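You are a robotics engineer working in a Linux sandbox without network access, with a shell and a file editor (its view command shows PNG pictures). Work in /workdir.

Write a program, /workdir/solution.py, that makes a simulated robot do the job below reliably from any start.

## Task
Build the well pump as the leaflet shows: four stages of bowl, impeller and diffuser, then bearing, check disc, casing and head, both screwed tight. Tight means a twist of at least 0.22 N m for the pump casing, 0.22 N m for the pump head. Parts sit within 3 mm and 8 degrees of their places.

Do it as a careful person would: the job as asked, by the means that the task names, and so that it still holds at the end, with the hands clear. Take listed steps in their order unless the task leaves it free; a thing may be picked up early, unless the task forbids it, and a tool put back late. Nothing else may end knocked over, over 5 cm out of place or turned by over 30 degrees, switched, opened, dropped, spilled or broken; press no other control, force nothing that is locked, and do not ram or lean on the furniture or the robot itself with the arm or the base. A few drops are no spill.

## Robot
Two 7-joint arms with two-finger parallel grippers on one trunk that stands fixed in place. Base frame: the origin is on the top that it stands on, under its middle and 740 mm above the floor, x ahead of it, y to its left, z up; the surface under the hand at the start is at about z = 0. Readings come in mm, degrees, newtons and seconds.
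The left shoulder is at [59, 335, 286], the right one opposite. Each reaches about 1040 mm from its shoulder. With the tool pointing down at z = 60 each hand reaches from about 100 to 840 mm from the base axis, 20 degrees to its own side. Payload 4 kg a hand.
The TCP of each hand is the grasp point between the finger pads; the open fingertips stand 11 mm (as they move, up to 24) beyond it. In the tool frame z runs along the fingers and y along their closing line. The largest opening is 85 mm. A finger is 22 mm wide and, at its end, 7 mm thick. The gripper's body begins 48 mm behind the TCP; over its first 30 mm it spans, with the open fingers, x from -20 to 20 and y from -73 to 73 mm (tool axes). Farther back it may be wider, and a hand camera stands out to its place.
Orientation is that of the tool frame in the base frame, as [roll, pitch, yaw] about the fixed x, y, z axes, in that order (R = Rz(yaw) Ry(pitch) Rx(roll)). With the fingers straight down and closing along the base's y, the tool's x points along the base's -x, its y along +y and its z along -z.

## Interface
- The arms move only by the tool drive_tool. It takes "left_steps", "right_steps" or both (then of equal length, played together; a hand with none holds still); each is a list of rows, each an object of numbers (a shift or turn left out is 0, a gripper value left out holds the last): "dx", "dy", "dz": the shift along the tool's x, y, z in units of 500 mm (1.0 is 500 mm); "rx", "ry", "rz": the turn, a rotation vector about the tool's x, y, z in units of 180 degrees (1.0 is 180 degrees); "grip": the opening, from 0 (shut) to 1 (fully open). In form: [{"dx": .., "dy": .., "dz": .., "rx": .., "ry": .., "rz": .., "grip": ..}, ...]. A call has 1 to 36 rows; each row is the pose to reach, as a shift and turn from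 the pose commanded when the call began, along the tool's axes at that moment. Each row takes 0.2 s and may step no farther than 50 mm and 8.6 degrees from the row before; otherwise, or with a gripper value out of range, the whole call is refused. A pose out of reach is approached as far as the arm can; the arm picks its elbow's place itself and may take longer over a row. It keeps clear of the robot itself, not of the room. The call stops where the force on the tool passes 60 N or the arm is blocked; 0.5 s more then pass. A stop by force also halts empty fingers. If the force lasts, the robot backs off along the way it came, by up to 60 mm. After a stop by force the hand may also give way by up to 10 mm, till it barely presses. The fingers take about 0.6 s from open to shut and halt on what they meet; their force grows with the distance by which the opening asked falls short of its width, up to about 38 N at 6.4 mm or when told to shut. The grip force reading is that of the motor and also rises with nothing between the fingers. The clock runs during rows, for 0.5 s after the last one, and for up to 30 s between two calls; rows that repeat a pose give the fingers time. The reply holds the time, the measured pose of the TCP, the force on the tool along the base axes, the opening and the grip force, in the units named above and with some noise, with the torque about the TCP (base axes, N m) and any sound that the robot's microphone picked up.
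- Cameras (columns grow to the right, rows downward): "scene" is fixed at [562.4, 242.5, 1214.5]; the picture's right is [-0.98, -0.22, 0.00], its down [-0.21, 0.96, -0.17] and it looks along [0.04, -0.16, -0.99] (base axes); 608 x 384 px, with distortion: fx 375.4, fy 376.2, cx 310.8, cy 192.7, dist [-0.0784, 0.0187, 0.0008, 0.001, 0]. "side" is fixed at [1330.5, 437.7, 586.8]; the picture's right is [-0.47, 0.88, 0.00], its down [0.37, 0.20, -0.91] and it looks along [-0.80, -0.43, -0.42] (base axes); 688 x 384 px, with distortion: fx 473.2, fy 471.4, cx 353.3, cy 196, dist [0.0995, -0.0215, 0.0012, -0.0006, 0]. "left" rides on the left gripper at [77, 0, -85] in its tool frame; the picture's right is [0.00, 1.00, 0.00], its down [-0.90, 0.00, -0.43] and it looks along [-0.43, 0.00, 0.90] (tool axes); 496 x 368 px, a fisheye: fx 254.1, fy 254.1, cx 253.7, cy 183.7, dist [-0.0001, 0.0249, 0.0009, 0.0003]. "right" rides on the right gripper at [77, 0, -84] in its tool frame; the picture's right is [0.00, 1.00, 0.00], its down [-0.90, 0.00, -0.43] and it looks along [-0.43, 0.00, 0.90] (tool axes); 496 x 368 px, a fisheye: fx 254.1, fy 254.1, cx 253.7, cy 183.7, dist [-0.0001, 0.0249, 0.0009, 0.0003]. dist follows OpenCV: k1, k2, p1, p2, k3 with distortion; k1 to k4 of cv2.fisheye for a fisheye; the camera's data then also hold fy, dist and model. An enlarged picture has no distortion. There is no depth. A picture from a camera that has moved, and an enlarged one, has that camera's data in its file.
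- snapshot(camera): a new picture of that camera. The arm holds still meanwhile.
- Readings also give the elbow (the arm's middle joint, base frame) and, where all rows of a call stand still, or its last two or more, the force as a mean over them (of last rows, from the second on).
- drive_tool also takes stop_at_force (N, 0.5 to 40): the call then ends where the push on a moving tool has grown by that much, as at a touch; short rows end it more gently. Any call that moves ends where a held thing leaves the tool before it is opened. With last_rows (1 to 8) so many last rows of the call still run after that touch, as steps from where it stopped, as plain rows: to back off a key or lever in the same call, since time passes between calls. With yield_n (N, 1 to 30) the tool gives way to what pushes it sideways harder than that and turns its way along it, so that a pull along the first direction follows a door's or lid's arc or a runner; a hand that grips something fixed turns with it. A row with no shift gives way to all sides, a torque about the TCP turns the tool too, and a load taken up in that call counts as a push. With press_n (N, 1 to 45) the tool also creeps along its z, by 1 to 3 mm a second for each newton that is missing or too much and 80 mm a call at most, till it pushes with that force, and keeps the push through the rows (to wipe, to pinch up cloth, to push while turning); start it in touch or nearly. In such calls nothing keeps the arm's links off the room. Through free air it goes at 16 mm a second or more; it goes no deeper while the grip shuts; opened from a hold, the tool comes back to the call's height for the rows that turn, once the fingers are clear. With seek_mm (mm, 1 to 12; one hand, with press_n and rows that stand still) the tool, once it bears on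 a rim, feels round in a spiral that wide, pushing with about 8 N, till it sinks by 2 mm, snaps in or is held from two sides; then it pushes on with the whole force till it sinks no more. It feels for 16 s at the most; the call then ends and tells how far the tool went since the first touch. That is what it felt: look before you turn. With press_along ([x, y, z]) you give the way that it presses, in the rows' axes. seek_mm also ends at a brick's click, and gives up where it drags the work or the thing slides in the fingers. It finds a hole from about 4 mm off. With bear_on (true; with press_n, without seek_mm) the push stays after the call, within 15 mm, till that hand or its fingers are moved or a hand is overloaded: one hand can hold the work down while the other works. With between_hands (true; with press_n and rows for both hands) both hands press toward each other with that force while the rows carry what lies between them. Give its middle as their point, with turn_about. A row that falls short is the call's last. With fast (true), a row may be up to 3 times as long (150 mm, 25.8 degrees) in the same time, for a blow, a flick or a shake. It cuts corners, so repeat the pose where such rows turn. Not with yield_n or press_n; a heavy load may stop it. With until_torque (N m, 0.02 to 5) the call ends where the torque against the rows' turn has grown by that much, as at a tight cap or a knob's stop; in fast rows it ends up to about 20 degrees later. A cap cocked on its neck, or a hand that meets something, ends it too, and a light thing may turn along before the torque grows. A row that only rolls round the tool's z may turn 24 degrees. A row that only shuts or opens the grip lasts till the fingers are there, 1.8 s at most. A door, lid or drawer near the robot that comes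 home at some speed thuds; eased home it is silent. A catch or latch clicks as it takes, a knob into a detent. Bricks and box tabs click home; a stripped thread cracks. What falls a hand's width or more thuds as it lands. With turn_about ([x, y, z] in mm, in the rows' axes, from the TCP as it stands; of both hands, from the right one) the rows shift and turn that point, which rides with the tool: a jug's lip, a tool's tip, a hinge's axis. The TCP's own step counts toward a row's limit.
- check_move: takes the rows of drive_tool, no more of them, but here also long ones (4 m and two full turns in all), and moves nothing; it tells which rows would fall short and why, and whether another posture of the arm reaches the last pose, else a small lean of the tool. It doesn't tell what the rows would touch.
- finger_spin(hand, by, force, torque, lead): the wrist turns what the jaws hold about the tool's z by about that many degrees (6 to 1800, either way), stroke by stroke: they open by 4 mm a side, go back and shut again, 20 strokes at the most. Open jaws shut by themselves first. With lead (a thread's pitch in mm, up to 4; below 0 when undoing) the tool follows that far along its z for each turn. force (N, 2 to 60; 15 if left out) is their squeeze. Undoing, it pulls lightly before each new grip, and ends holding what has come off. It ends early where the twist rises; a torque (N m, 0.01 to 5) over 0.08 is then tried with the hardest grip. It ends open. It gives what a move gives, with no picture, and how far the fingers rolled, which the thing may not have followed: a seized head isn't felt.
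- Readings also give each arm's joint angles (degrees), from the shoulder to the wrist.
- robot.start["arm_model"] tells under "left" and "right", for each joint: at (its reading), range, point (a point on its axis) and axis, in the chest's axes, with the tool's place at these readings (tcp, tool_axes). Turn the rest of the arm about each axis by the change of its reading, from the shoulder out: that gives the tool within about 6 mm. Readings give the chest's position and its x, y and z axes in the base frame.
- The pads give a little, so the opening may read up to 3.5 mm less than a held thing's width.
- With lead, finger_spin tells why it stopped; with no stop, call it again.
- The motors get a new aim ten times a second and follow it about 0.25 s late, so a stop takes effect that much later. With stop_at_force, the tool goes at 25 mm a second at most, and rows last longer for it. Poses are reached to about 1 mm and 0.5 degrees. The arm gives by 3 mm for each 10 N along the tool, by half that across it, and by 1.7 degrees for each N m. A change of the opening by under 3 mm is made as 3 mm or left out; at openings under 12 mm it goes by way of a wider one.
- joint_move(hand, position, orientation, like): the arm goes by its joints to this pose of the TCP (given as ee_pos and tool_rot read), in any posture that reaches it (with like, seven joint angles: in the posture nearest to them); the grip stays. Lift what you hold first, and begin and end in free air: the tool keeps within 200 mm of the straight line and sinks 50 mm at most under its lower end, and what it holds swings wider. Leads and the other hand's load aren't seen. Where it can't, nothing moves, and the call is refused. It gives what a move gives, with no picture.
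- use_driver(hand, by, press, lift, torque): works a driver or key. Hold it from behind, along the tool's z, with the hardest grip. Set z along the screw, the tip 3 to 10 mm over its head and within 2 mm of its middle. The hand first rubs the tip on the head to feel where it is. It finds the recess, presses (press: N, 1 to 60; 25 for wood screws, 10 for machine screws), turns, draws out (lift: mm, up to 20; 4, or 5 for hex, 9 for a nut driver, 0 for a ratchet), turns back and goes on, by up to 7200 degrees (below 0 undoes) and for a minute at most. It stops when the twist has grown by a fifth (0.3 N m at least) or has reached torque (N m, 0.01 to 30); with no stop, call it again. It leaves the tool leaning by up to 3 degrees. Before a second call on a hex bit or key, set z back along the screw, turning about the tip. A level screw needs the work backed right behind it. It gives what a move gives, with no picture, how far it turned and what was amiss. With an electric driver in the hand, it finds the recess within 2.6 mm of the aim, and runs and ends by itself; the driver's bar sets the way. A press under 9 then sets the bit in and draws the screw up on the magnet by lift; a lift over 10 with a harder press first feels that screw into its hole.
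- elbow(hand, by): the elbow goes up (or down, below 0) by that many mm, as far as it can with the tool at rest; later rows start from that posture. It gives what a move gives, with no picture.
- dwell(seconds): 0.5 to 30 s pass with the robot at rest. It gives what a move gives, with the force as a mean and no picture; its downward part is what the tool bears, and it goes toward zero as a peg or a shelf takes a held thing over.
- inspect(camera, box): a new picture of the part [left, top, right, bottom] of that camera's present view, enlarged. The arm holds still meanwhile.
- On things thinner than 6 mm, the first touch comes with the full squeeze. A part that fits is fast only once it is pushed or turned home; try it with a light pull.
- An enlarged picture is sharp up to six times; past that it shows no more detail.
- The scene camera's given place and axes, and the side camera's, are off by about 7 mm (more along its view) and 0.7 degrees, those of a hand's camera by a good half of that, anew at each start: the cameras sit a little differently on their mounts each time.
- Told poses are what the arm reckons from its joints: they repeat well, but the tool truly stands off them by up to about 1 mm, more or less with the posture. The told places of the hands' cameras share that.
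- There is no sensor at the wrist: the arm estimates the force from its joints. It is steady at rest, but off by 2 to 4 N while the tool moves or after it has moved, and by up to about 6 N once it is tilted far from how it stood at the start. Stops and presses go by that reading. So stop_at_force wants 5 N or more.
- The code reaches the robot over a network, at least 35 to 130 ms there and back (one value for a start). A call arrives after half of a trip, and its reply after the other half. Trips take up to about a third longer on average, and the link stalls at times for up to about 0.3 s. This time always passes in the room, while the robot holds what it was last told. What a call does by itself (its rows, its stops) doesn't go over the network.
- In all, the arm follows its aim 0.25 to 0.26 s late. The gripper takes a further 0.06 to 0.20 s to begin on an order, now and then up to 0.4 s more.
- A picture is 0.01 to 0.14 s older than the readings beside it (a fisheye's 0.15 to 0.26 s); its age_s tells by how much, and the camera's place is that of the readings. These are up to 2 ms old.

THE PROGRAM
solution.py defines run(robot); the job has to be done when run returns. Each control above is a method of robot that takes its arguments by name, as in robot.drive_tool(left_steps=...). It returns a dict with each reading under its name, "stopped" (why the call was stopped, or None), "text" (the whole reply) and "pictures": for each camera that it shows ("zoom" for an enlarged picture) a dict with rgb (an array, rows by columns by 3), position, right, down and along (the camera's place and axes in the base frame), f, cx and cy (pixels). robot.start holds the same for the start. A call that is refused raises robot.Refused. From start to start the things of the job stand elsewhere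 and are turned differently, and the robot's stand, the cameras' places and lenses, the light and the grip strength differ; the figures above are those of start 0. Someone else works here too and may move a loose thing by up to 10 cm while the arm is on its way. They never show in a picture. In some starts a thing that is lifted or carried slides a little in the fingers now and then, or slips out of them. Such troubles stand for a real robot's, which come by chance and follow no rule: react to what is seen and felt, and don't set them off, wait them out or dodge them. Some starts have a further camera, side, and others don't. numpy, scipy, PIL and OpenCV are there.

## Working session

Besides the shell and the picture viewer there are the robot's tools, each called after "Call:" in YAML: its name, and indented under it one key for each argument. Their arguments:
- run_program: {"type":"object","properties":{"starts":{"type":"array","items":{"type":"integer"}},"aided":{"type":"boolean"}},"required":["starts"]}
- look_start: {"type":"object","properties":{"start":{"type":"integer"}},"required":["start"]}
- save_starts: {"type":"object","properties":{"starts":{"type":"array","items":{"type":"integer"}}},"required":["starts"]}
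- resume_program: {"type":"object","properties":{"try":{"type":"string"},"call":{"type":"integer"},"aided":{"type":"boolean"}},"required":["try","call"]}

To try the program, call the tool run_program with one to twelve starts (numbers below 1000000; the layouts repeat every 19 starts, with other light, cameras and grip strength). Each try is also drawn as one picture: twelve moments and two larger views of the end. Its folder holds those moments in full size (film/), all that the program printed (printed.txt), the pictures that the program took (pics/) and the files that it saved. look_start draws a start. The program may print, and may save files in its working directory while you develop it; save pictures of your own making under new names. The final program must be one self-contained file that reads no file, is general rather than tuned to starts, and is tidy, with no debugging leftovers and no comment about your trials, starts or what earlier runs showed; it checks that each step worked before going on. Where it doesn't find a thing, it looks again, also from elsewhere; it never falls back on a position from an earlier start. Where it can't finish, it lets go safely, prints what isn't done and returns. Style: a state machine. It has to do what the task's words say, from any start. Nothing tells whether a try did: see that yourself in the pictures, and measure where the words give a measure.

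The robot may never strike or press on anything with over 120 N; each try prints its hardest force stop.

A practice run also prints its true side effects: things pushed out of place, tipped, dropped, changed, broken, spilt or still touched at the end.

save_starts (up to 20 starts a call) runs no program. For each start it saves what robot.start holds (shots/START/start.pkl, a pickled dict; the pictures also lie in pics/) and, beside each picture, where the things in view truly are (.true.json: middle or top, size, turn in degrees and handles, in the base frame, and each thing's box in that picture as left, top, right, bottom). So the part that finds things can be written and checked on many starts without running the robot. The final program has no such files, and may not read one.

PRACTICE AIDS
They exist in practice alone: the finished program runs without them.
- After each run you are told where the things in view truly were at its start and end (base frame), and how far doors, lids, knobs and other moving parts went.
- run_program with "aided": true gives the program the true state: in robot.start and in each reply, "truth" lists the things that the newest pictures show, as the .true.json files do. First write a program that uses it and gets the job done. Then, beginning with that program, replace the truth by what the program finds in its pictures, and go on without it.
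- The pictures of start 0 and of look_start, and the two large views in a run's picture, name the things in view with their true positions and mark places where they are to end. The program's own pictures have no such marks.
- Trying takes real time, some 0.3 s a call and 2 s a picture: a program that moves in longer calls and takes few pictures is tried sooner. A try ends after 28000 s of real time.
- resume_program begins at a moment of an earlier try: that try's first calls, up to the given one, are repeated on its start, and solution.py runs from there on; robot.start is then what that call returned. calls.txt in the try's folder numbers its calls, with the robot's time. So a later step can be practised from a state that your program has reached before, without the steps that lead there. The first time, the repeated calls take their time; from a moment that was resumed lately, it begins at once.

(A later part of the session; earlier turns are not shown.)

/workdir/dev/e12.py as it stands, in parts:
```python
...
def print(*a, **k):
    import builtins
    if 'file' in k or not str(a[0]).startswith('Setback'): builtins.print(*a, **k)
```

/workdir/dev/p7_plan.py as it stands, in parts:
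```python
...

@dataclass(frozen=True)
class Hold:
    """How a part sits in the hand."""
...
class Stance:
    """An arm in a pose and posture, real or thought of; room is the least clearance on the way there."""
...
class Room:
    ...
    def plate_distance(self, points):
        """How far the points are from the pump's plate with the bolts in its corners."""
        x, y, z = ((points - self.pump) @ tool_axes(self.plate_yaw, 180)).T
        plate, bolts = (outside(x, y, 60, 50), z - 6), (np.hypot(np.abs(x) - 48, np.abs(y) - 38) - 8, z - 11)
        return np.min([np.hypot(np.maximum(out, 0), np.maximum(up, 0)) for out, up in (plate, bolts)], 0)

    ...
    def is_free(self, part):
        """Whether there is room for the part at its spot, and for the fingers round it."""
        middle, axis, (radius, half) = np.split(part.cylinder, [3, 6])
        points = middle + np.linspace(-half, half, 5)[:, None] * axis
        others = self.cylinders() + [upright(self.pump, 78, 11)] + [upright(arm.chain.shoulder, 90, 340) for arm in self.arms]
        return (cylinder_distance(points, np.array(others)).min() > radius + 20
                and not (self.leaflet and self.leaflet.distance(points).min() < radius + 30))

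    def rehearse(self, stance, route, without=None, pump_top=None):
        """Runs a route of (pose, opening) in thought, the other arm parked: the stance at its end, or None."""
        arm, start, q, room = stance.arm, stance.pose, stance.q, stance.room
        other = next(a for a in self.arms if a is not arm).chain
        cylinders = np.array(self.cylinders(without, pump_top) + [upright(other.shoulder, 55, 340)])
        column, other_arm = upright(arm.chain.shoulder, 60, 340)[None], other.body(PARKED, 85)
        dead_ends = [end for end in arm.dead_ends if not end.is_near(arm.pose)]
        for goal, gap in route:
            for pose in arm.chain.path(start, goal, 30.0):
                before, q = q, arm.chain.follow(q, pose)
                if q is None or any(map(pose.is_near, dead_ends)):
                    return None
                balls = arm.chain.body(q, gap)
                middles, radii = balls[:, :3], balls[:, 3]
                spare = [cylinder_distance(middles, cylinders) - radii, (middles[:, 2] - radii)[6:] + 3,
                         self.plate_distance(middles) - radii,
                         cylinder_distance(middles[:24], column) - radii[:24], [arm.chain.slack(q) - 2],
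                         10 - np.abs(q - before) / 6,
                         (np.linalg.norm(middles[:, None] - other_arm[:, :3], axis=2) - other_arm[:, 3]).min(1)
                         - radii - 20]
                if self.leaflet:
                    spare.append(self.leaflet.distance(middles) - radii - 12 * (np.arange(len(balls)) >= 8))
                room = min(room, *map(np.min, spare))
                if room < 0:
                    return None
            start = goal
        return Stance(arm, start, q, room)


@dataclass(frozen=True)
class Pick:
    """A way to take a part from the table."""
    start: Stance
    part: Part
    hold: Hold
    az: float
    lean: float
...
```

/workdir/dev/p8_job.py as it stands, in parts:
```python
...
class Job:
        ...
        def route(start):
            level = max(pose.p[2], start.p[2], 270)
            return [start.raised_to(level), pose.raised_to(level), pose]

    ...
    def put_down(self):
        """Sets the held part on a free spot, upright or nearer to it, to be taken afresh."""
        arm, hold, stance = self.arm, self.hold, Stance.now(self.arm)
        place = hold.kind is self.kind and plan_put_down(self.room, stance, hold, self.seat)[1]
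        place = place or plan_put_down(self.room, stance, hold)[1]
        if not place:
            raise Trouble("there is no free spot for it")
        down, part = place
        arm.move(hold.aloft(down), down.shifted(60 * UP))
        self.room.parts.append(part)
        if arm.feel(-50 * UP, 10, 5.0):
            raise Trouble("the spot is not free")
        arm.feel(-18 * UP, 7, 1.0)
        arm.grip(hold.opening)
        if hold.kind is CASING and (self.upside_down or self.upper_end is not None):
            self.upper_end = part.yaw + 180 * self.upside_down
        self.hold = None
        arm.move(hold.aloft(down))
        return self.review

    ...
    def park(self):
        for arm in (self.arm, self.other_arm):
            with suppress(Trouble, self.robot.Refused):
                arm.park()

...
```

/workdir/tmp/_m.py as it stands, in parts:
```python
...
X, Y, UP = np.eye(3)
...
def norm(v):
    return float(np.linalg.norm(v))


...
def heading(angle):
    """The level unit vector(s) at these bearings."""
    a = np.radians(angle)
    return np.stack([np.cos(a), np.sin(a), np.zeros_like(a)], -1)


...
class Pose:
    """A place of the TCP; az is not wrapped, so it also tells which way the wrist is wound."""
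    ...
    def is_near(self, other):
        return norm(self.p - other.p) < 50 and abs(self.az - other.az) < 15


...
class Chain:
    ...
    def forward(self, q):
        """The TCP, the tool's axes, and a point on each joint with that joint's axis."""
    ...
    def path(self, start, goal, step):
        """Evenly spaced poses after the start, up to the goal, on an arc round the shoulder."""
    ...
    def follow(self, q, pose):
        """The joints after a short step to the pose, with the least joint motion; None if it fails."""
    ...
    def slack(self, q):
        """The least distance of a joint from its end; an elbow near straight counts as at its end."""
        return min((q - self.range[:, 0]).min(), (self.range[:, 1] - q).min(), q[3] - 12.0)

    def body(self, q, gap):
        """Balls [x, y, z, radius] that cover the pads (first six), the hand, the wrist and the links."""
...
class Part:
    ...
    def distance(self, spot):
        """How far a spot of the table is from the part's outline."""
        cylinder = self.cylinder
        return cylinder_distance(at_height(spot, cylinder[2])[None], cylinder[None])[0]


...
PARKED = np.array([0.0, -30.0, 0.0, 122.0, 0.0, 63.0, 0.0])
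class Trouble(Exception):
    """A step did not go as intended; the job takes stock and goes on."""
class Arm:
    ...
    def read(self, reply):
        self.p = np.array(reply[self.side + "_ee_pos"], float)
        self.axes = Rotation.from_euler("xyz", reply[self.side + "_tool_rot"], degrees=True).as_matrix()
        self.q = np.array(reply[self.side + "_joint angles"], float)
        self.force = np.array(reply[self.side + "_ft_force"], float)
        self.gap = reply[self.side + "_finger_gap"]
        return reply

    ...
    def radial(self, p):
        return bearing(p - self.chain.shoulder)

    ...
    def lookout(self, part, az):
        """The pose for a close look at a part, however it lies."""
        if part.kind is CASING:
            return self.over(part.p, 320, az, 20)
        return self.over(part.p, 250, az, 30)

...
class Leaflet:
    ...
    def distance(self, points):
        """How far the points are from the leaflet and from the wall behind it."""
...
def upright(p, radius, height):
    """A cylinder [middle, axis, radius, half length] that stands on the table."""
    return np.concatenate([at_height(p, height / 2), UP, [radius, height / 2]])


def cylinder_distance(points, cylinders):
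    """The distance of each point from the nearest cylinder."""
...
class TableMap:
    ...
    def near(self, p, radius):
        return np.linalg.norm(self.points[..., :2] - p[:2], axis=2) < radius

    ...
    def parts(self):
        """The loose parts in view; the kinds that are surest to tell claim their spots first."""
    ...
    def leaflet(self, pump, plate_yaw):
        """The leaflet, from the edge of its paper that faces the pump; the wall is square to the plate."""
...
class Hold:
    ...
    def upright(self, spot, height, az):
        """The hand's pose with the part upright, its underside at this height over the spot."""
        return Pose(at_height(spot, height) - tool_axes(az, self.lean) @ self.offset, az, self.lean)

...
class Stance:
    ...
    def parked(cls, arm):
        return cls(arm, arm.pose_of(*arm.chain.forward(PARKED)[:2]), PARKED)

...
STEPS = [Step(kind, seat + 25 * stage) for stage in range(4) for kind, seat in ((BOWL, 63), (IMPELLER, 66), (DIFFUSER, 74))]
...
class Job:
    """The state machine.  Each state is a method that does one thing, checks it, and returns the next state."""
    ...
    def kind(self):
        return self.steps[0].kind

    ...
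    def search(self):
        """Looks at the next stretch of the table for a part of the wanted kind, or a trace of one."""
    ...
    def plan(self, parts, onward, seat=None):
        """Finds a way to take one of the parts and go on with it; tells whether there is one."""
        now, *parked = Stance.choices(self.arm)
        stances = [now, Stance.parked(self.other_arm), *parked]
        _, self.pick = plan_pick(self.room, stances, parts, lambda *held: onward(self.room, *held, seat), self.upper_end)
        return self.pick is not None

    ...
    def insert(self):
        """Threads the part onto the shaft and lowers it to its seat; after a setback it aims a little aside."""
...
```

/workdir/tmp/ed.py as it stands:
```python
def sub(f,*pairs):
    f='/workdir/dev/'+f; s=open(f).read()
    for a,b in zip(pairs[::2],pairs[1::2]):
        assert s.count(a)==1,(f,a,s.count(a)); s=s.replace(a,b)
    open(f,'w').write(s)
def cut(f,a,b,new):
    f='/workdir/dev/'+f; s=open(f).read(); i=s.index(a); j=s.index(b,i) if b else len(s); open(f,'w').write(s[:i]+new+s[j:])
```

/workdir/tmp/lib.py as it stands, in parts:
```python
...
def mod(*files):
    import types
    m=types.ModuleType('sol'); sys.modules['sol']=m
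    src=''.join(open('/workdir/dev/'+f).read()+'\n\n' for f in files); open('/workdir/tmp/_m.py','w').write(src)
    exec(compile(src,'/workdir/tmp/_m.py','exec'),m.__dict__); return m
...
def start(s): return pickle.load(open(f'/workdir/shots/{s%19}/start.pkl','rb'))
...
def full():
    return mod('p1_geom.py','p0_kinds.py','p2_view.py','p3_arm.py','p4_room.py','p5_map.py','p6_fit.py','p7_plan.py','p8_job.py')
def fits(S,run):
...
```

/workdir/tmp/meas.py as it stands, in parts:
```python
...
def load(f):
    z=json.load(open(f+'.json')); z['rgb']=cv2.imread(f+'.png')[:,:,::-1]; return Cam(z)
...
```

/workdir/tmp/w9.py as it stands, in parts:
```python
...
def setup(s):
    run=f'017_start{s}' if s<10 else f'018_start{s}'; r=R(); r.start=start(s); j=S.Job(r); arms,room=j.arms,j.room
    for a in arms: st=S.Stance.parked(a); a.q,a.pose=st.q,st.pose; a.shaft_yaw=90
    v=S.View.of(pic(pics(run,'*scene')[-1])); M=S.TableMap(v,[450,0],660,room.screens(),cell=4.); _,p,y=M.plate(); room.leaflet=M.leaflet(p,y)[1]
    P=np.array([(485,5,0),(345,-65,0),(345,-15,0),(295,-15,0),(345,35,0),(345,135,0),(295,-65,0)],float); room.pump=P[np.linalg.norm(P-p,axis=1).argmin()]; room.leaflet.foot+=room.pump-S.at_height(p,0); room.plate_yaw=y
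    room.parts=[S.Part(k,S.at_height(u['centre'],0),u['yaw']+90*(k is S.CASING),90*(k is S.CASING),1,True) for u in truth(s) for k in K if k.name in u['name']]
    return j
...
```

```bash
cd /workdir && for s in 109 108; do echo == $s; n=$(grep -n "no free spot" runs/037_start$s/log.txt | head -1 | cut -d: -f1); sed -n "$((n-22)),$((n+5))p" runs/037_start$s/log.txt | cut -c1-230; done; echo == 98; grep -B8 -A8 "fell short" runs/037_start98/log.txt | cut -c1-260; echo == 113;  grep -B6 -A8 '!!.*blocked' runs/037_start113/log.txt | cut -c1-260
```

```text
== 109
[385 509s]    fit measure impeller [344.3 -65.  140.3] d [ 0.7 -0.6  1.2] t [0. 0. 0.] share 0.91 []
[386 510s] choose 11 diffuser l [341.4 -59.6 290.5] az -57 lean 30 gap 27.7
[386 510s]    pick right [171.1 177.8   0. ] diffuser az 93 lean 30 up 30 cpu 0.2
[386 510s] approach 11 diffuser l [341.4 -59.6 290.5] az -57 lean 30 gap 27.7
[393 522s]    seen [('diff', 173, 181, 0.99)]
[394 522s]    posture diffuser [173.3 181.8   0. ] -> [174.2 181.2   0. ] yaw 0 tilt 0 score 0.95 []
[394 522s] grasp 11 diffuser r [170.9 173.8 119.2] az 93 lean 30 gap 85.0
[401 533s] carry 11 diffuser r [173.4 176.3 256.2] az 93 lean 30 gap 49.1
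[403 536s]    fit gauge diffuser [345.1 -63.3 227.8] d [ 0.3  0.1 -0.3] t [-0.  0. -0.] share 0.83 []
[403 536s] insert 11 diffuser r [343.1 -67.3 255.5] az 63 lean 30 gap 49.1
[408 541s]    feel -26.3 12 False F [-0.4 -1.3 -3.1] part [ -0.6  -0.2 154.6]
[409 544s]    feel -15.6 10 True F [-0.6 -1.6 -1.3] part [  0.2  -0.  148.2]
[409 544s] check 11 diffuser r [343.9 -67.8 175.9] az 63 lean 30 gap 49.1
[411 546s]    fit measure diffuser [345.7 -63.5 148.2] d [0.2 0.  0.1] t [-0.  0.  0.] share 0.97 []
[412 547s] choose 12 bearing r [343.6 -68.7 281.2] az 63 lean 30 gap 62.0
[412 547s]    pick right [ 370.  -309.7    0. ] bearing az -71 lean 30 up 30 cpu 0.3
[412 547s] approach 12 bearing r [343.6 -68.7 281.2] az 63 lean 30 gap 62.0
[417 555s]    seen [('bear', 372, -309, 1.0), ('head', 196, -380, 0.82), ('casi', 541, -323, 0.49)]
[418 555s]    posture bearing [ 372.5 -309.6    0. ] -> [ 371.6 -308.6    0. ] yaw 0 tilt 0 score 0.99 []
[418 555s] grasp 12 bearing r [ 369.  -305.4  120.1] az -71 lean 30 gap 85.0
[425 566s] carry 12 bearing r [ 371.6 -304.9  254.3] az -71 lean 30 gap 49.5
[425 566s] put_down 12 bearing r [ 371.6 -304.9  254.3] az -71 lean 30 gap 49.5
[425 566s]    !! Trouble('there is no free spot for it') [ 371.6 -304.9  254.3] 49.5 [-88.  -42.1 -79.8 115.7 -16.5  59.7 -58.6]
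[425 566s] recover 12 bearing r [ 371.6 -304.9  254.3] az -71 lean 30 gap 49.5
[426 569s] put_down 12 bearing r [ 371.5 -304.8  254.2] az -71 lean 30 gap 49.5
[426 569s]    !! Trouble('there is no free spot for it') [ 371.5 -304.8  254.2] 49.5 [-88.  -42.1 -79.8 115.7 -16.5  59.7 -58.6]
[426 569s] recover 12 bearing r [ 371.5 -304.8  254.2] az -71 lean 30 gap 49.5
[427 572s] put_down 12 bearing r [ 371.5 -304.9  254.2] az -71 lean 30 gap 49.5
== 108
[400 552s]    pick right [ 234.8 -329.1    0. ] impeller az 135 lean 30 up 30 cpu 1.0
[400 552s] approach 10 impeller l [339.9 -62.3 278.3] az -34 lean 30 gap 62.0
[407 568s]    seen [('impe', 232, -336, 0.94), ('chec', 282, -156, 0.98)]
[408 568s]    posture impeller [ 232.3 -336.2    0. ] -> [ 233.7 -335.8    0. ] yaw 0 tilt 0 score 0.98 []
[408 568s] grasp 10 impeller r [ 238.4 -334.2  120.1] az 135 lean 30 gap 85.2
[415 578s] carry 10 impeller r [ 236.7 -340.6  263.9] az 135 lean 30 gap 16.0
[417 582s]    fit gauge impeller [342.4 -66.3 226.9] d [-0.8  1.7 -1.8] t [-0. -0. -0.] share 0.86 []
[419 584s]    fit gauge impeller [344.  -65.5 228.2] d [0.7 0.  0. ] t [-0. -0. -0.] share 0.80 []
[419 584s] insert 10 impeller r [348.1 -69.7 265.8] az 120 lean 30 gap 15.6
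[424 590s]    feel -10.8 12 False F [-0.9  0.1  1.1] part [ -0.1  -0.1 170.5]
[424 590s] push_home 10 impeller r [348.9 -69.5 208.1] az 120 lean 30 gap 15.6
[443 608s]    push 170/6/2 167/6/2 166/10/2 165/12/2 163/16/3 162/18/2 159/18/1 157/18/1 155/18/1 152/18/1 151/18/1 147/18/4 144/17/2 142/18/1 140/18/2 139/22/2 138/27/2 137/30/1
[443 608s] check 10 impeller r [348.2 -69.9 174.7] az 120 lean 30 gap 15.6
[445 609s]    fit measure impeller [343.5 -65.6 139.9] d [0.4 1.4 0.3] t [0. 0. 0.] share 0.97 []
[446 610s] choose 11 diffuser r [346.8 -70.3 291.1] az 120 lean 30 gap 27.6
[446 610s]    pick left [369.9 252.5   0. ] diffuser az 91 lean 30 up 30 cpu 1.2
[446 610s] approach 11 diffuser r [346.8 -70.3 291.1] az 120 lean 30 gap 27.6
[453 626s]    seen [('diff', 367, 249, 0.99)]
[454 626s]    posture diffuser [367.8 249.4   0. ] -> [368.8 249.7   0. ] yaw 0 tilt 0 score 0.86 []
[454 626s] grasp 11 diffuser l [369.8 248.4 119.7] az 91 lean 30 gap 85.2
[461 637s] carry 11 diffuser l [368.1 244.7 256.1] az 91 lean 30 gap 50.1
[461 637s] put_down 11 diffuser l [368.1 244.7 256.1] az 91 lean 30 gap 50.1
[461 637s]    !! Trouble('there is no free spot for it') [368.1 244.7 256.1] 50.1 [-93.9 -42.5 -93.3 102.7 -12.8  75.4 -87.9]
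[461 637s] recover 11 diffuser l [368.1 244.7 256.1] az 91 lean 30 gap 50.1
[462 640s] put_down 11 diffuser l [368.1 244.5 256. ] az 91 lean 30 gap 50.1
[462 640s]    !! Trouble('there is no free spot for it') [368.1 244.5 256. ] 50.1 [-93.9 -42.5 -93.4 102.7 -12.9  75.4 -87.9]
[462 640s] recover 11 diffuser l [368.1 244.5 256. ] az 91 lean 30 gap 50.1
[463 643s] put_down 11 diffuser l [368.1 244.5 256. ] az 91 lean 30 gap 50.1
== 98
[419 556s]    seen [('bear', 288, -320, 1.0), ('head', 297, -212, 0.85)]
[420 556s]    posture bearing [ 288.8 -320.2    0. ] -> [ 289.1 -319.5    0. ] yaw 0 tilt 0 score 1.00 []
[420 556s] grasp 12 bearing r [ 291.1 -324.   120.1] az 152 lean 30 gap 85.3
[427 567s] carry 12 bearing r [ 293.7 -320.5  254. ] az 152 lean 30 gap 49.7
[428 573s]    text drive_tool ['right hand out of reach, approached as far as the arm can: row 16 (row 16: joint 1 at its end (1 is at the shoulder); short by 4.0 mm and 1.0 degrees)']
[429 573s]    fit gauge bearing [347.3  33.5 227.1] d [ 0.9  0.  -0.5] t [0. 0. 0.] share 0.96 []
[429 573s] insert 12 bearing r [343.1  30.8 253. ] az 32 lean 30 gap 49.7
[430 574s]    text drive_tool ['right hand out of reach, approached as far as the arm can: row 1 (row 1: joint 1 at its end (1 is at the shoulder); short by 22.0 mm and 0.0 degrees)']
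[430 574s]    !! Trouble('the right hand fell short') [342.7  29.8 252.2] 49.7 [175.4 -29.1  92.8 118.7  66.   55.2 -81.9]
[430 574s] recover 12 bearing r [342.7  29.8 252.2] az 33 lean 30 gap 49.7
[432 577s] put_down 12 bearing r [342.9  30.3 253. ] az 33 lean 30 gap 49.7
[434 583s]    feel -50.0 10 False F [0.3 0.1 0. ] part [ 152.6 -128.1    9.3]
[435 586s]    feel -18.0 7 True F [-0.7  0.3  1.5] part [ 153.1 -127.8    0.1]
[437 589s] review 12 bearing r [494.1 -95.9 254.4] az 28 lean 30 gap 62.4
[437 589s] choose 12 bearing r [494.1 -95.9 254.4] az 28 lean 30 gap 62.4
[437 589s]    pick right [498.8 -93.3   0. ] bearing az 28 lean 30 up 30 cpu 0.0
[437 589s] approach 12 bearing r [494.1 -95.9 254.4] az 28 lean 30 gap 62.4
== 113
[471 628s] check 13 check disc l [342.2 -60.6 209.5] az -54 lean 30 gap 12.1
[473 629s]    fit measure check disc [346.  -64.6 174.4] d [0.5 0.2 0.2] t [-0.  0. -0.] share 0.62 []
[474 630s] choose 14 casing l [341.7 -60.1 288. ] az -54 lean 30 gap 24.5
[474 630s]    pick right [ 213.6 -340.7    0. ] casing az -66 lean -30 up 60 cpu 0.8
[474 630s] approach 14 casing l [341.7 -60.1 288. ] az -54 lean 30 gap 24.5
[477 640s]    text drive_tool ["stopped in row 13 (right hand): the arm was blocked (arm near the robot's body); the commanded pose is now the measured one"]
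[477 640s]    !! Trouble("stopped in row 13 (right hand): the arm was blocked (arm near the robot's body); the commanded pose is now the measured one") [ 196.  -299.5  310.9] 85.1 [-37.4 -39.9 -37.2 124.   -5.7  79.3 -60.3]
[477 640s] recover 14 casing r [ 196.  -299.5  310.9] az -66 lean 20 gap 85.1
[479 643s] survey 14 casing r [ 195.9 -299.6  310.9] az -66 lean 20 gap 85.1
[483 648s]    seen [('head', 451, -451, 0.66), ('casi', 253, -329, 0.5)]
[484 648s]    seen []
[485 648s]    seen []
[486 648s]    seen [('bowl', 441, -464, 0.61)]
[487 648s]    seen []
[488 648s]    seen []
```

```bash
cd /workdir && grep -h "   cal" runs/037_start109/log.txt runs/037_start108/log.txt | cut -c1-400; cat > tmp/z13.py <<'E'
import sys; sys.path.insert(0,'/workdir/tmp')
from lib import *
S=full()
class R: pass
for s,side,q in ((109,1,[-88.,-42.1,-79.8,115.7,-16.5,59.7,-58.6]),(108,0,[-93.9,-42.5,-93.3,102.7,-12.8,75.4,-87.9]),(113,1,[-37.4,-39.9,-37.2,124.,-5.7,79.3,-60.3])):
    r=R(); r.start=start(s); j=S.Job(r); a=j.arms[side]; q=np.array(q)
    print(a.chain.range.T, 'slack',a.chain.slack(q), a.chain.shoulder)
    B=a.chain.body(q,50); o=j.arms[1-side].chain
    print('elbow',a.chain.forward(q)[2][3],'mast',(S.cylinder_distance(B[:,:3],np.array(S.MAST))-B[:,3]).min(),'col',(S.cylinder_distance(B[:24,:3],S.upright(a.chain.shoulder,60,340)[None])-B[:24,3]).min())
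    O=o.body(S.PARKED,85); print('other',((np.linalg.norm(B[:,None,:3]-O[:,:3],axis=2)-O[:,3]).min(1)-B[:,3]-20).min())
    import re
    L=open(f'/workdir/runs/037_start{s}/log.txt').read(); m=re.search(r'Leaflet\(.*',L).group(0)
    lf=eval(re.sub(r'(\d)\. ',r'\1.0 ',m),{'Leaflet':S.Leaflet,'array':np.array}); print('leaf',(lf.distance(B[:,:3])-B[:,3]-12).min())
E
python3 tmp/z13.py
```

```text
[21 48s]    cal ([1.06, 2.76, -0.37, 0.21, -0.01, -0.01], [344.35, -64.07, 0.0], np.float64(90.18)) ([0.03, 1.9, -1.03, 0.24, 0.42, -0.09], [345.6, -63.72, 0.0], np.float64(89.68)) Leaflet(foot=array([601. , 211.8,   0. ]), back=array([1. , 0.1, 0. ]), wall=array([ 1., -0.,  0.]))
[21 47s]    cal ([0.05, 0.47, -2.6, 0.42, 0.28, -0.07], [344.33, -66.45, 0.0], np.float64(89.77)) ([-3.72, -1.75, 2.92, -0.02, -0.23, 0.04], [344.84, -65.2, 0.0], np.float64(90.1)) Leaflet(foot=array([589.9, 140. ,   0. ]), back=array([ 1. , -0.1,  0. ]), wall=array([ 1., -0.,  0.]))
[[-175. -126. -175.    2. -175. -117. -175.]
 [ 175.  126.  175.  145.  175.  117.  175.]] slack 29.299999999999997 [  60.3 -329.9  285.9]
elbow [ 39.6 -43.7 593.9] mast -34.11076397395712 col 172.87765210188226
other 240.55403242622322
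leaf 323.64400991579475
[[-175. -126. -175.    2. -175. -117. -175.]
 [ 175.  126.  175.  145.  175.  117.  175.]] slack 41.599999999999994 [ 59.8 330.  285.9]
elbow [ 67.4  40.8 591.9] mast -11.505996556456196 col 201.26229560577002
other 237.71475545263155
leaf 285.38629363436746
[[-175. -126. -175.    2. -175. -117. -175.]
 [ 175.  126.  175.  145.  175.  117.  175.]] slack 21.0 [  60.1 -329.9  285.9]
elbow [-160.8 -169.5  606.1] mast 93.73018257799112 col 18.413389731068506
other 350.91725688717247
leaf 466.28397449463785
```

```bash
cd /workdir && cat > tmp/z14.py <<'E'
import sys; sys.path.insert(0,'/workdir/tmp')
from lib import *
S=full()
class R: pass
r=R(); r.start=start(0); j=S.Job(r); A={a.side:a for a in j.arms}; out=[]
for run in sorted(glob.glob('/workdir/runs/03[47]_*')):
    with open(run+'/moves.pkl','rb') as f:
        while True:
            try: side,q0,poses,q1,call=pickle.load(f)
            except EOFError: break
            c=A[side].chain; q=q0; 
            P=[S.Pose(*p) for p in poses]
            if S.norm(P[0].p-P[-1].p)<120 and abs(P[0].az-P[-1].az)<20: continue
            for p in P:
                q=c.follow(q,p)
                if q is None: break
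            if q is None: continue
            sg=np.sign(c.shoulder[1]); e0,e1,ep=(c.forward(x)[2][3] for x in (q0,q1,q))
            out.append((run[-12:],call,side,q0,q1,q,np.linalg.norm(e1-ep),e0[1]*sg,e1[1]*sg,ep[1]*sg,P[-1].az-P[0].az))
pickle.dump(out,open('/workdir/tmp/mv.pkl','wb'))
E=np.array([o[6] for o in out]); print(len(E),np.percentile(E,[50,75,90,95,99,100]))
pk=np.array([np.abs(o[3]-S.PARKED).max()<20 for o in out]); print('parked',pk.sum(),np.percentile(E[pk],[50,90,99,100]),'not',np.percentile(E[~pk],[50,90,99,100]))
for o in sorted(out,key=lambda o:-o[6])[:22]: print(o[0],o[1],o[2][0],o[3].round().astype(int),o[4].round().astype(int),o[5].round().astype(int),*[f'{x:.0f}' for x in o[6:]])
E
python3 tmp/z14.py
```

```text
1702 [  3.1   7.8  23.1  45.7 154.2 409.2]
parked 224 [ 5.9 29.5 85.9 96. ] not [  3.   22.1 166.9 409.2]
/034_start28 16 l [-11   6 -75 129  55  32 -80] [ -31   67 -111  117   57   62    4] [ 14  11  -5 118 -44  51 105] 409 346 538 316 -70
/034_start25 16 l [ -8   7 -74 129  58  33 -84] [ -32   64 -109  117   56   59    5] [ 13  11  -6 118 -44  51 105] 395 346 539 317 -70
/037_start98 18 l [-47  -6 -99 129  28  20 -52] [ -32   64 -109  117   55   59    6] [ 14  11  -5 118 -44  51 105] 395 301 540 316 -70
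/034_start27 16 l [ -8   6 -73 129  57  32 -82] [ -31   64 -110  117   55   60    6] [ 12  11  -8 118 -43  51 104] 393 345 536 319 -70
/037_start98 428 r [116 -44  91 109  19  90 117] [176 -29  93 119  66  55 -82] [127  29  92 118 -41  37  18] 362 585 333 155 -113
/034_start29 9 r [  41   28  -50  104   55   81 -133] [ -28   62 -106  116   54   56    8] [ -6  15 -35 117 -36  45  96] 343 208 516 348 120
/034_start26 270 r [  7   4 -26 117 -33  48  80] [ -52  -37 -104  130  -42   37  -20] [  39   27  -51  130   54   45 -126] 331 333 134 220 -81
/034_start24 7 r [ -6   7 -71 129  57  32 -82] [ -62  -37 -105  106   -2   53  -74] [  35   28  -53  106   55   81 -134] 319 344 109 224 -50
/037_start98 392 l [ 42  -1 -16 119  26  40 -53] [ 98 -40 120 128  11  23  69] [ -8  29  39 127 -66  55 144] 277 340 591 364 -22
037_start100 43 l [-41  61 -59 133 -54 -30 110] [  8   6  10 119 -36  38  71] [ -62   39  -95  117 -134  -42  171] 262 576 329 568 0
/034_start30 249 r [-134   -8 -137  117   30   55  -96] [-36  24 -88 119   6  37  39] [ -85  -11 -105  120  -48   57   97] 238 275 435 248 158
037_start102 146 l [-47  61 -59 132 -55 -29 111] [  1   7  10 119 -37  39  72] [ -68   35  -90  117 -141  -39  178] 234 602 335 556 0
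037_start110 22 l [-58 -37 -92 115  -4  52 -72] [107 -27  86 128  -8  38  72] [ 67   6  73 128 -49  61 119] 220 117 502 288 -120
/037_start96 388 l [ 86  11  49 111 -38  42  60] [ 46  69 100 133 -37  85 -96] [  41   39   69  133  -23   63 -131] 216 247 54 160 246
/034_start24 490 r [ 12  -8 -27 130 -10  28  10] [ 103   31   17   86   11   69 -108] [  63   40  -52   84   47   85 -137] 178 348 115 93 -58
/034_start26 322 l [ 30   8 -32 104  10  54 -18] [-67  38 -53 124   1  40 106] [-30  26   1 125 -36  50 147] 164 307 569 426 -37
/034_start29 18 l [  52   26  -34  101   50   75 -125] [-27  50 -92 112  36  45  26] [-21  29 -65 112  -8  39  69] 157 190 483 408 -120
037_start107 11 r [  56   26  -30  100   49   74 -124] [-24  48 -90 112  33  43  29] [-17  27 -61 112 -12  39  73] 154 184 467 392 120
/034_start27 9 r [  56   26  -30   99   49   75 -123] [-23  50 -92 110  36  46  26] [-19  30 -67 110  -5  39  65] 146 184 466 405 120
037_start102 134 l [ 93   5  20 115  32  48 -77] [-21  26 -18 129 -70  14 111] [ 23  28  40 131 -86  39 124] 142 290 400 260 -19
/034_start22 9 r [  58   26  -25   99   48   73 -122] [-24  47 -87 110  31  43  32] [-17  28 -61 110 -11  39  71] 141 178 464 393 120
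/034_start26 149 l [ 90   5  17 115  32  48 -77] [-21  25 -17 129 -73  14 114] [ 22  27  39 131 -86  39 124] 137 291 399 264 -19
```

```bash
cd /workdir && cat > tmp/z15.py <<'E'
import sys; sys.path.insert(0,'/workdir/tmp')
from lib import *
S=full()
class R: pass
r=R(); r.start=start(113); j=S.Job(r); A={a.side:a for a in j.arms}
def f(c,q):
    B=c.body(q,85); col=S.cylinder_distance(B[:24,:3],S.upright(c.shoulder,60,340)[None])-B[:24,3]
    up=(np.linalg.norm(B[:22,None,:3]-B[-4:,:3],axis=2)-B[-4:,3]-B[:22,3:])
    return col.min(),col.argmin(),up.min(),np.unravel_index(up.argmin(),up.shape)
c=A['right'].chain; q=np.array([-37.4,-39.9,-37.2,124.,-5.7,79.3,-60.3]); print(f(c,q)); print(c.forward(q)[2]); print(c.body(q,85)[14:])
M=pickle.load(open('/workdir/tmp/mv.pkl','rb'))
V=sorted((f(A[o[2]].chain,o[4])+(o[0],o[1]) for o in M),key=lambda x:x[0]); print(*V[:8],sep='\n'); print(); print(*sorted(V,key=lambda x:x[2])[:8],sep='\n')
E
python3 tmp/z15.py; grep -n -A3 "^47[5-8]" runs/037_start113/calls.txt | cut -c1-200 | head; sed -n '/blocked/,$p' runs/037_start113/log.txt | grep -E "pick|posture|!!" | head -8 | cut -c1-160
```

```text
(np.float64(5.515389224045133), np.int64(6), np.float64(18.21859246462499), (np.int64(6), np.int64(3)))
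[[  60.1 -329.9  157.6]
 [  56.9 -334.2  285.9]
 [ -54.3 -257.3  447.2]
 [-160.8 -169.5  606.1]
 [  46.7 -190.2  602.6]
 [ 151.9 -203.4  602. ]
 [ 175.7 -255.2  444.5]]
[[ 170.9 -298.8  472.    32. ]
 [ 211.1 -280.8  472.2   32. ]
 [ 213.6 -339.9  429.2   22. ]
 [ 179.9 -264.5  416.3   42. ]
 [ 173.8 -251.2  456.7   46. ]
 [ 166.6 -235.7  503.7   46. ]
 [ 159.5 -220.2  550.7   48. ]
 [ 151.8 -203.5  601.5   55. ]
 [  89.3 -196.6  602.8   50. ]
 [  26.8 -189.8  603.7   50. ]
 [ -35.7 -183.1  604.5   50. ]
 [ -98.2 -176.3  605.3   55. ]
 [-160.8 -169.5  606.1   68. ]
 [-124.  -196.2  552.8   55. ]
 [ -87.1 -223.   499.4   52. ]
 [ -50.3 -249.7  446.    52. ]
 [ -13.5 -276.4  392.6   52. ]
 [  23.3 -303.1  339.3   55. ]
 [  60.1 -329.9  285.9   65. ]]
(np.float64(28.06292998328658), np.int64(17), np.float64(40.32740396808279), (np.int64(17), np.int64(3)), '/037_start96', 182)
(np.float64(31.258192166273787), np.int64(16), np.float64(33.260143068844116), (np.int64(16), np.int64(3)), '037_start107', 457)
(np.float64(33.09957324525861), np.int64(1), np.float64(31.12969072508082), (np.int64(1), np.int64(3)), '037_start100', 559)
(np.float64(33.772439116645785), np.int64(1), np.float64(36.98999498683234), (np.int64(16), np.int64(3)), '/034_start24', 529)
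(np.float64(34.21960021583607), np.int64(1), np.float64(32.23810466998653), (np.int64(1), np.int64(3)), '/034_start24', 541)
(np.float64(35.15216146258878), np.int64(1), np.float64(38.00204517472504), (np.int64(16), np.int64(3)), '037_start100', 550)
(np.float64(35.72344390152276), np.int64(16), np.float64(37.833913420190655), (np.int64(16), np.int64(3)), '/034_start21', 377)
(np.float64(37.98195761161311), np.int64(0), np.float64(38.296788660853736), (np.int64(0), np.int64(3)), '/034_start28', 367)

(np.float64(33.09957324525861), np.int64(1), np.float64(31.12969072508082), (np.int64(1), np.int64(3)), '037_start100', 559)
(np.float64(34.21960021583607), np.int64(1), np.float64(32.23810466998653), (np.int64(1), np.int64(3)), '/034_start24', 541)
(np.float64(31.258192166273787), np.int64(16), np.float64(33.260143068844116), (np.int64(16), np.int64(3)), '037_start107', 457)
(np.float64(33.772439116645785), np.int64(1), np.float64(36.98999498683234), (np.int64(16), np.int64(3)), '/034_start24', 529)
(np.float64(45.09491796729816), np.int64(0), np.float64(37.085076998299996), (np.int64(6), np.int64(2)), '037_start110', 436)
(np.float64(35.72344390152276), np.int64(16), np.float64(37.833913420190655), (np.int64(16), np.int64(3)), '/034_start21', 377)
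(np.float64(35.15216146258878), np.int64(1), np.float64(38.00204517472504), (np.int64(16), np.int64(3)), '037_start100', 550)
(np.float64(41.93580034791324), np.int64(1), np.float64(38.08596267677039), (np.int64(16), np.int64(2)), '037_start107', 469)
475:475 631.9 s drive_tool
476:476 636.7 s joint_move
477:477 639.7 s drive_tool
478:478 642.2 s dwell
479-479 643.0 s drive_tool
480-480 644.0 s drive_tool
481-481 647.7 s joint_move
[477 640s]    !! Trouble("stopped in row 13 (right hand): the arm was blocked (arm near the robot's body); the commanded pose is now the measured one") [ 196.  
[496 658s]    posture casing [ 212.1 -356.9    0. ] -> [ 223.4 -349.3    0. ] yaw 121 tilt 90 score 0.90 []
[496 658s]    pick right [ 223.4 -349.3    0. ] casing az -59 lean -30 up 60 cpu 1.2
[527 734s]    pick left [ 475.4 -139.3    0. ] casing az -78 lean 60 up 60 cpu 1.7
[535 747s]    posture casing [ 478.6 -136.8    0. ] -> [ 472.3 -139.8    0. ] yaw 114 tilt 90 score 0.82 []
[535 747s]    pick right [ 472.3 -139.8    0. ] casing az -66 lean -30 up 60 cpu 0.1
[566 894s]    pick right [ 437.4 -458.1    0. ] head az -64 lean 30 up 30 cpu 0.4
[570 900s]    posture head [ 442.5 -459.8    0. ] -> [ 442.7 -459.6    0. ] yaw 0 tilt 0 score 0.91 []
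```

```bash
cd /workdir && python3 - <<'E'
import sys; sys.path.insert(0,'/workdir/tmp')
from ed import *
cut('p7_plan.py','    def rehearse(','@dataclass(frozen=True)\nclass Pick','''    def rehearse(self, stance, route, without=None, pump_top=None):
        """Runs a route of (pose, opening) in thought, the other arm parked: the stance at its end, or None.

        What is too near to something at the outset may stay about as near.
        """
        arm, start, q, room = stance.arm, stance.pose, stance.q, stance.room
        other = next(a for a in self.arms if a is not arm).chain
        cylinders = np.array(self.cylinders(without, pump_top) + [upright(other.shoulder, 55, 340)])
        column, other_arm = upright(arm.chain.shoulder, 75, 340)[None], other.body(PARKED, 85)
        dead_ends = [end for end in arm.dead_ends if not end.is_near(arm.pose)]

        def spare(q, gap):
            balls = arm.chain.body(q, gap)
            middles, radii = balls[:, :3], balls[:, 3]
            from_other = np.linalg.norm(middles[:, None] - other_arm[:, :3], axis=2) - other_arm[:, 3]
            from_leaflet = self.leaflet.distance(middles) if self.leaflet else np.inf
            return np.concatenate([cylinder_distance(middles, cylinders) - radii, (middles[:, 2] - radii)[6:] + 3,
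                                   self.plate_distance(middles) - radii, from_other.min(1) - radii - 20,
                                   from_leaflet - radii - 12 * (np.arange(len(balls)) >= 8),
                                   cylinder_distance(middles[:24], column) - radii[:24], [arm.chain.slack(q) - 2]])

        at_outset = spare(q, route[0][1])
        allowance = np.where(at_outset < 0, 8 - at_outset, 0)
        for goal, gap in route:
            for pose in arm.chain.path(start, goal, 30.0):
                before, q = q, arm.chain.follow(q, pose)
                if q is None or any(map(pose.is_near, dead_ends)):
                    return None
                room = min(room, (spare(q, gap) + allowance).min(), 10 - np.abs(q - before).max() / 6)
                if room < 0:
                    return None
            start = goal
        return Stance(arm, start, q, room)


''')
sub('p8_job.py','''        if not place:
            raise Trouble("there is no free spot for it")
''','''        if not place:
            arm.park()
            raise Trouble("no free spot was within reach")
''')
E
cat tmp/w9.py
```

```text
import sys,time; sys.path.insert(0,'tmp')
from lib import *
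S=full(); K=list(kinds(S).values())
class R: pass
def setup(s):
    run=f'017_start{s}' if s<10 else f'018_start{s}'; r=R(); r.start=start(s); j=S.Job(r); arms,room=j.arms,j.room
    for a in arms: st=S.Stance.parked(a); a.q,a.pose=st.q,st.pose; a.shaft_yaw=90
    v=S.View.of(pic(pics(run,'*scene')[-1])); M=S.TableMap(v,[450,0],660,room.screens(),cell=4.); _,p,y=M.plate(); room.leaflet=M.leaflet(p,y)[1]
    P=np.array([(485,5,0),(345,-65,0),(345,-15,0),(295,-15,0),(345,35,0),(345,135,0),(295,-65,0)],float); room.pump=P[np.linalg.norm(P-p,axis=1).argmin()]; room.leaflet.foot+=room.pump-S.at_height(p,0); room.plate_yaw=y
    room.parts=[S.Part(k,S.at_height(u['centre'],0),u['yaw']+90*(k is S.CASING),90*(k is S.CASING),1,True) for u in truth(s) for k in K if k.name in u['name']]
    return j
if __name__=='__main__':
  rng=np.random.default_rng(int(sys.argv[1])); T={'bowl':[180,180,90],'diffuser':[180,90],'bearing':[180],'impeller':[127],'check disc':[114],'head':[111],'casing':[90,90,0]}
  for n in range(int(sys.argv[2])):
    s=rng.integers(19); j=setup(s); room=j.room; i=rng.choice([0,1,2,3,4,5,6,7,8,9,10,11,12,13,14,14,14,16]); 
    for st in S.STEPS[:i+1]:
        if not st.screw: room.parts.remove(min((p for p in room.parts if p.kind is st.kind),key=lambda p:S.norm(p.p-room.pump)))
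    j.steps=S.STEPS[i:]; room.built=max(63,*(st.seat+st.kind.height for st in S.STEPS[:i])) if i else 63; k=j.kind
    while True:
        part=S.Part(k,room.pump+rng.uniform(60,260)*S.heading(rng.uniform(0,360)),rng.uniform(0,360),rng.choice(T[k.name]),1,True)
        pts=part.cylinder[:3]+np.linspace(-1,1,5)[:,None]*part.cylinder[3:6]*max(k.height/2-k.radius,0)
        if S.cylinder_distance(pts,np.array(room.cylinders())).min()>k.radius and room.leaflet.distance(pts).min()>30: break
    if room.plate_distance(part.p[None])[0]<k.radius*0.6: part.p[2]=6
    room.parts.append(part); t0=time.time()
    how='dock' if not part.is_fallen and j.plan([part],S.plan_dock,j.seat) else 'down' if j.plan([part],S.plan_put_down,j.seat) else 'NONE'
    if how=='NONE' or time.time()-t0>8: print(s,i,k.name,part.p-room.pump,round(part.yaw),part.tilt,how,j.pick and j.pick.lean,'near',round(min([part.distance(o.p)-o.kind.radius for o in room.parts if o is not part]+[999])),f'{time.time()-t0:.0f}s',flush=True)
    else: print(how[:2]+str(j.pick.lean),end=' ')
```

```bash
cd /workdir && cat > tmp/z16.py <<'E'
import sys,time; sys.path.insert(0,'/workdir/tmp')
from w9 import *
for s in range(int(sys.argv[1]),19,2):
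    j=setup(s); room=j.room; o=[]; t0=time.time()
    for st in S.STEPS:
        if st.screw: continue
        j.steps=[st]; parts=[p for p in room.parts if p.kind is st.kind]
        ends=[None] if st.kind is not S.CASING else [parts[0].yaw,parts[0].yaw+180]
        for e in ends:
            j.upper_end=e
            how='' if j.plan(parts,S.plan_dock,j.seat) else 'DOWN' if j.plan(parts,S.plan_put_down,j.seat) else 'NONE'
            if how or j.pick.lean not in (30,-30): o.append(f'{st.kind.name[:4]}{how}{j.pick and j.pick.lean}')
            if j.pick: pk=j.pick
        j.upper_end=None; room.parts.remove(pk.part); room.built=max(room.built,st.seat+st.kind.height)
    print(s,*o,f'{time.time()-t0:.0f}s',flush=True)
E
(python3 tmp/z16.py 0 > tmp/o0 2>&1 &  python3 tmp/z16.py 1 > tmp/o1 2>&1; wait); cat tmp/o0 tmp/o1
```

```text
0 bowl38 impe38 casi-10 3s
2 bear46 casi-10 12s
4 bear38 casi-20 casi0 8s
6 casi-10 7s
8 bowl38 bowl46 casi0 7s
10 impe38 diff46 casi-10 11s
12 diff38 diff15 bear38 casiDOWN0 casi-10 24s
14 casi-10 8s
16 bowl46 impe38 casi-10 11s
18 impe46 bowl38 casiNONENone 12s
1 bowl38 diff46 22s
3 casi0 head38 9s
5 bowl38 casi-20 head38 13s
7 impe15 diff38 8s
9 bowl38 impe15 chec38 casi0 11s
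11 impe38 diff38 10s
13 bowl38 impe38 casi0 12s
15 diff38 casi-10 7s
17 impe46 bowl38 impe0 diff46 casiDOWN-20 head38 11s
```

```bash
cd /workdir && python3 - <<'E'
import sys; sys.path.insert(0,'/workdir/tmp')
from ed import *
sub('p7_plan.py','''        column, other_arm = upright(arm.chain.shoulder, 75, 340)[None], other.body(PARKED, 85)
''','''        column = np.array([upright(arm.chain.shoulder, 62, 340), [*arm.chain.shoulder, *UP, 78, 60]])
        other_arm = other.body(PARKED, 85)
''')
E
cat > tmp/z17.py <<'E'
import sys,time; sys.path.insert(0,'/workdir/tmp')
from w9 import *
# every loose part of every layout, moved by up to 10 cm, must be plannable when it is the last of its kind
rng=np.random.default_rng(int(sys.argv[1])); n=0
for it in range(int(sys.argv[2])):
    s=rng.integers(19); j=setup(s); room=j.room; i=rng.choice([9,10,11,12,13,14,14,14,16]); k=S.STEPS[i].kind
    for st in S.STEPS[:i]:
        if not st.screw: room.parts.remove(min((p for p in room.parts if p.kind is st.kind),key=lambda p:S.norm(p.p-room.pump)+rng.uniform(0,200)))
    part=[p for p in room.parts if p.kind is k][0]; room.parts.remove(part); p0=part.p
    for _ in range(50):
        part.p=p0+rng.uniform(40,100)*S.heading(rng.uniform(0,360))
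        if room.is_free(part): break
    else: continue
    room.parts.append(part); j.steps=S.STEPS[i:]; room.built=max(63,*(st.seat+st.kind.height for st in S.STEPS[:i])); t0=time.time()
    how='' if j.plan([part],S.plan_dock,j.seat) else 'DOWN' if j.plan([part],S.plan_put_down,j.seat) else 'NONE'; n+=1
    if how: print(s,k.name,p0[:2],part.p[:2],round(part.yaw),how,f'{time.time()-t0:.0f}s',flush=True)
print(n)
E
(python3 tmp/z17.py 0 150 > tmp/o0 2>&1 &  python3 tmp/z17.py 1 150 > tmp/o1 2>&1; wait); cat tmp/o0 tmp/o1; sed -i 's/for s in range(int(sys.argv\[1\]),19,2)/for s in map(int,sys.argv[1:])/' tmp/z16.py; python3 tmp/z16.py 18 17 12
```

```text
8 casing [ 642. -139.] [647.4 -75.5] 26 DOWN 2s
149
150
18 impe46 bowl38 casiNONENone 10s
17 impe46 bowl38 impe0 diff46 casiDOWN-20 head38 10s
12 diff38 diff15 bear38 casiDOWN0 casi-10 23s
```

```bash
cd /workdir && cat > tmp/z18.py <<'E'
import sys,time; sys.path.insert(0,'/workdir/tmp')
from w9 import *
rng=np.random.default_rng(0)
for s in map(int,sys.argv[1:]):
    j=setup(s); room=j.room; room.parts=[p for p in room.parts if p.kind in (S.CASING,S.HEAD)]; part=room.parts[0]; p0,y0=part.p,part.yaw; j.steps=S.STEPS[14:]; room.built=201; o=[]
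    for it in range(12):
        part.measured=it%2==0; e=4 if part.measured else 25
        part.p=p0+[*rng.uniform(-e,e,2),0]; part.yaw=y0+rng.uniform(-e,e)/3
        how='' if j.plan([part],S.plan_dock,j.seat) else 'DOWN' if j.plan([part],S.plan_put_down,j.seat) else 'NONE'
        o.append(f'{how}{j.pick and j.pick.lean}')
        if how=='NONE':
            ok=[t for a in j.arms for t in (0,30,-30,60,-60,100,-100) if room.rehearse(S.Stance.parked(a),[(a.lookout(part,a.radial(part.p)+t),85)])]; o[-1]+=f'(look {len(ok)})'
    print(s,*o,flush=True)
E
(python3 tmp/z18.py 18 17 12 0 2 4 6 8 10 > tmp/o0 2>&1 &  python3 tmp/z18.py 1 3 5 7 9 11 13 14 15 16 > tmp/o1 2>&1; wait); cat tmp/o0 tmp/o1
```

```text
18 -30 DOWN30 -30 DOWN30 -30 DOWN30 -30 DOWN30 -30 DOWN30 -30 DOWN30
17 -30 -30 -30 NONENone(look 7) -30 0 -30 DOWN0 -30 NONENone(look 7) -30 DOWN0
12 -10 -10 -10 -10 -10 -10 -10 -10 -10 -10 -10 -10
0 -30 0 -30 0 -30 -10 -30 0 -30 0 -30 0
2 -10 -10 -10 -10 -10 -10 -10 -10 -10 -10 -10 0
4 -20 -20 -20 0 -20 0 -20 DOWN0 -20 DOWN15 -20 -10
6 -30 -10 -30 -20 -30 -10 -20 -10 -30 -10 -30 -10
8 0 0 0 0 0 0 0 0 0 DOWN30 0 0
10 -30 -30 -30 -30 -30 -30 -30 -30 -30 -30 -30 -30
1 -30 -30 -30 -30 -30 -30 -30 -30 -30 -30 -30 -30
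3 -30 0 -30 0 -30 0 -30 0 -30 0 -30 -10
5 -30 -30 -30 -30 -30 -30 -30 -30 -30 -30 -30 -30
7 -30 -30 -30 -30 -30 -30 -30 -30 -30 -30 -30 -30
9 -30 0 -30 0 -30 0 -30 0 -30 0 -30 DOWN30
11 -30 -30 -30 -30 -30 -30 -30 -30 -30 -30 -30 -30
13 -30 0 -30 0 -30 0 -30 0 -30 0 -30 0
14 -30 -10 -30 -20 -30 -20 -30 -20 -30 -20 -30 -20
15 -30 -20 -30 -30 -30 -30 -30 -20 -30 -20 -30 -20
16 -10 -10 -10 0 -10 0 -10 -10 -10 -10 -10 -10
```

```bash
cd /workdir && ls && wc -l dev/*.py && cat mk.sh && ls runs 2>/dev/null | tail -5
```

```text
dev
dev_v1
lg
log.txt
mk.sh
pics
runs
shots
solution.py
start0
tmp
   157 dev/base.py
    15 dev/d1.py
    21 dev/d2.py
    82 dev/dbg.py
    20 dev/e1.py
    79 dev/e10.py
    43 dev/e11.py
    22 dev/e12.py
    28 dev/e2.py
    28 dev/e3.py
    26 dev/e4.py
    51 dev/e5.py
    47 dev/e6.py
    58 dev/e7.py
    60 dev/e8.py
    61 dev/e9.py
    82 dev/p0_kinds.py
   161 dev/p1_geom.py
    53 dev/p2_view.py
   151 dev/p3_arm.py
    37 dev/p4_room.py
   176 dev/p5_map.py
   229 dev/p6_fit.py
   314 dev/p7_plan.py
   532 dev/p8_job.py
    25 dev/x_base.py
  2558 total
#!/bin/sh
cd /workdir && python3 tmp/mk.py dev/p1_geom.py dev/p0_kinds.py dev/p2_view.py dev/p3_arm.py dev/p4_room.py dev/p5_map.py dev/p6_fit.py dev/p7_plan.py dev/p8_job.py "$@" && python3 -c "import solution" && wc -l solution.py
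037_start112
037_start113
037_start95
037_start96
037_start98
```

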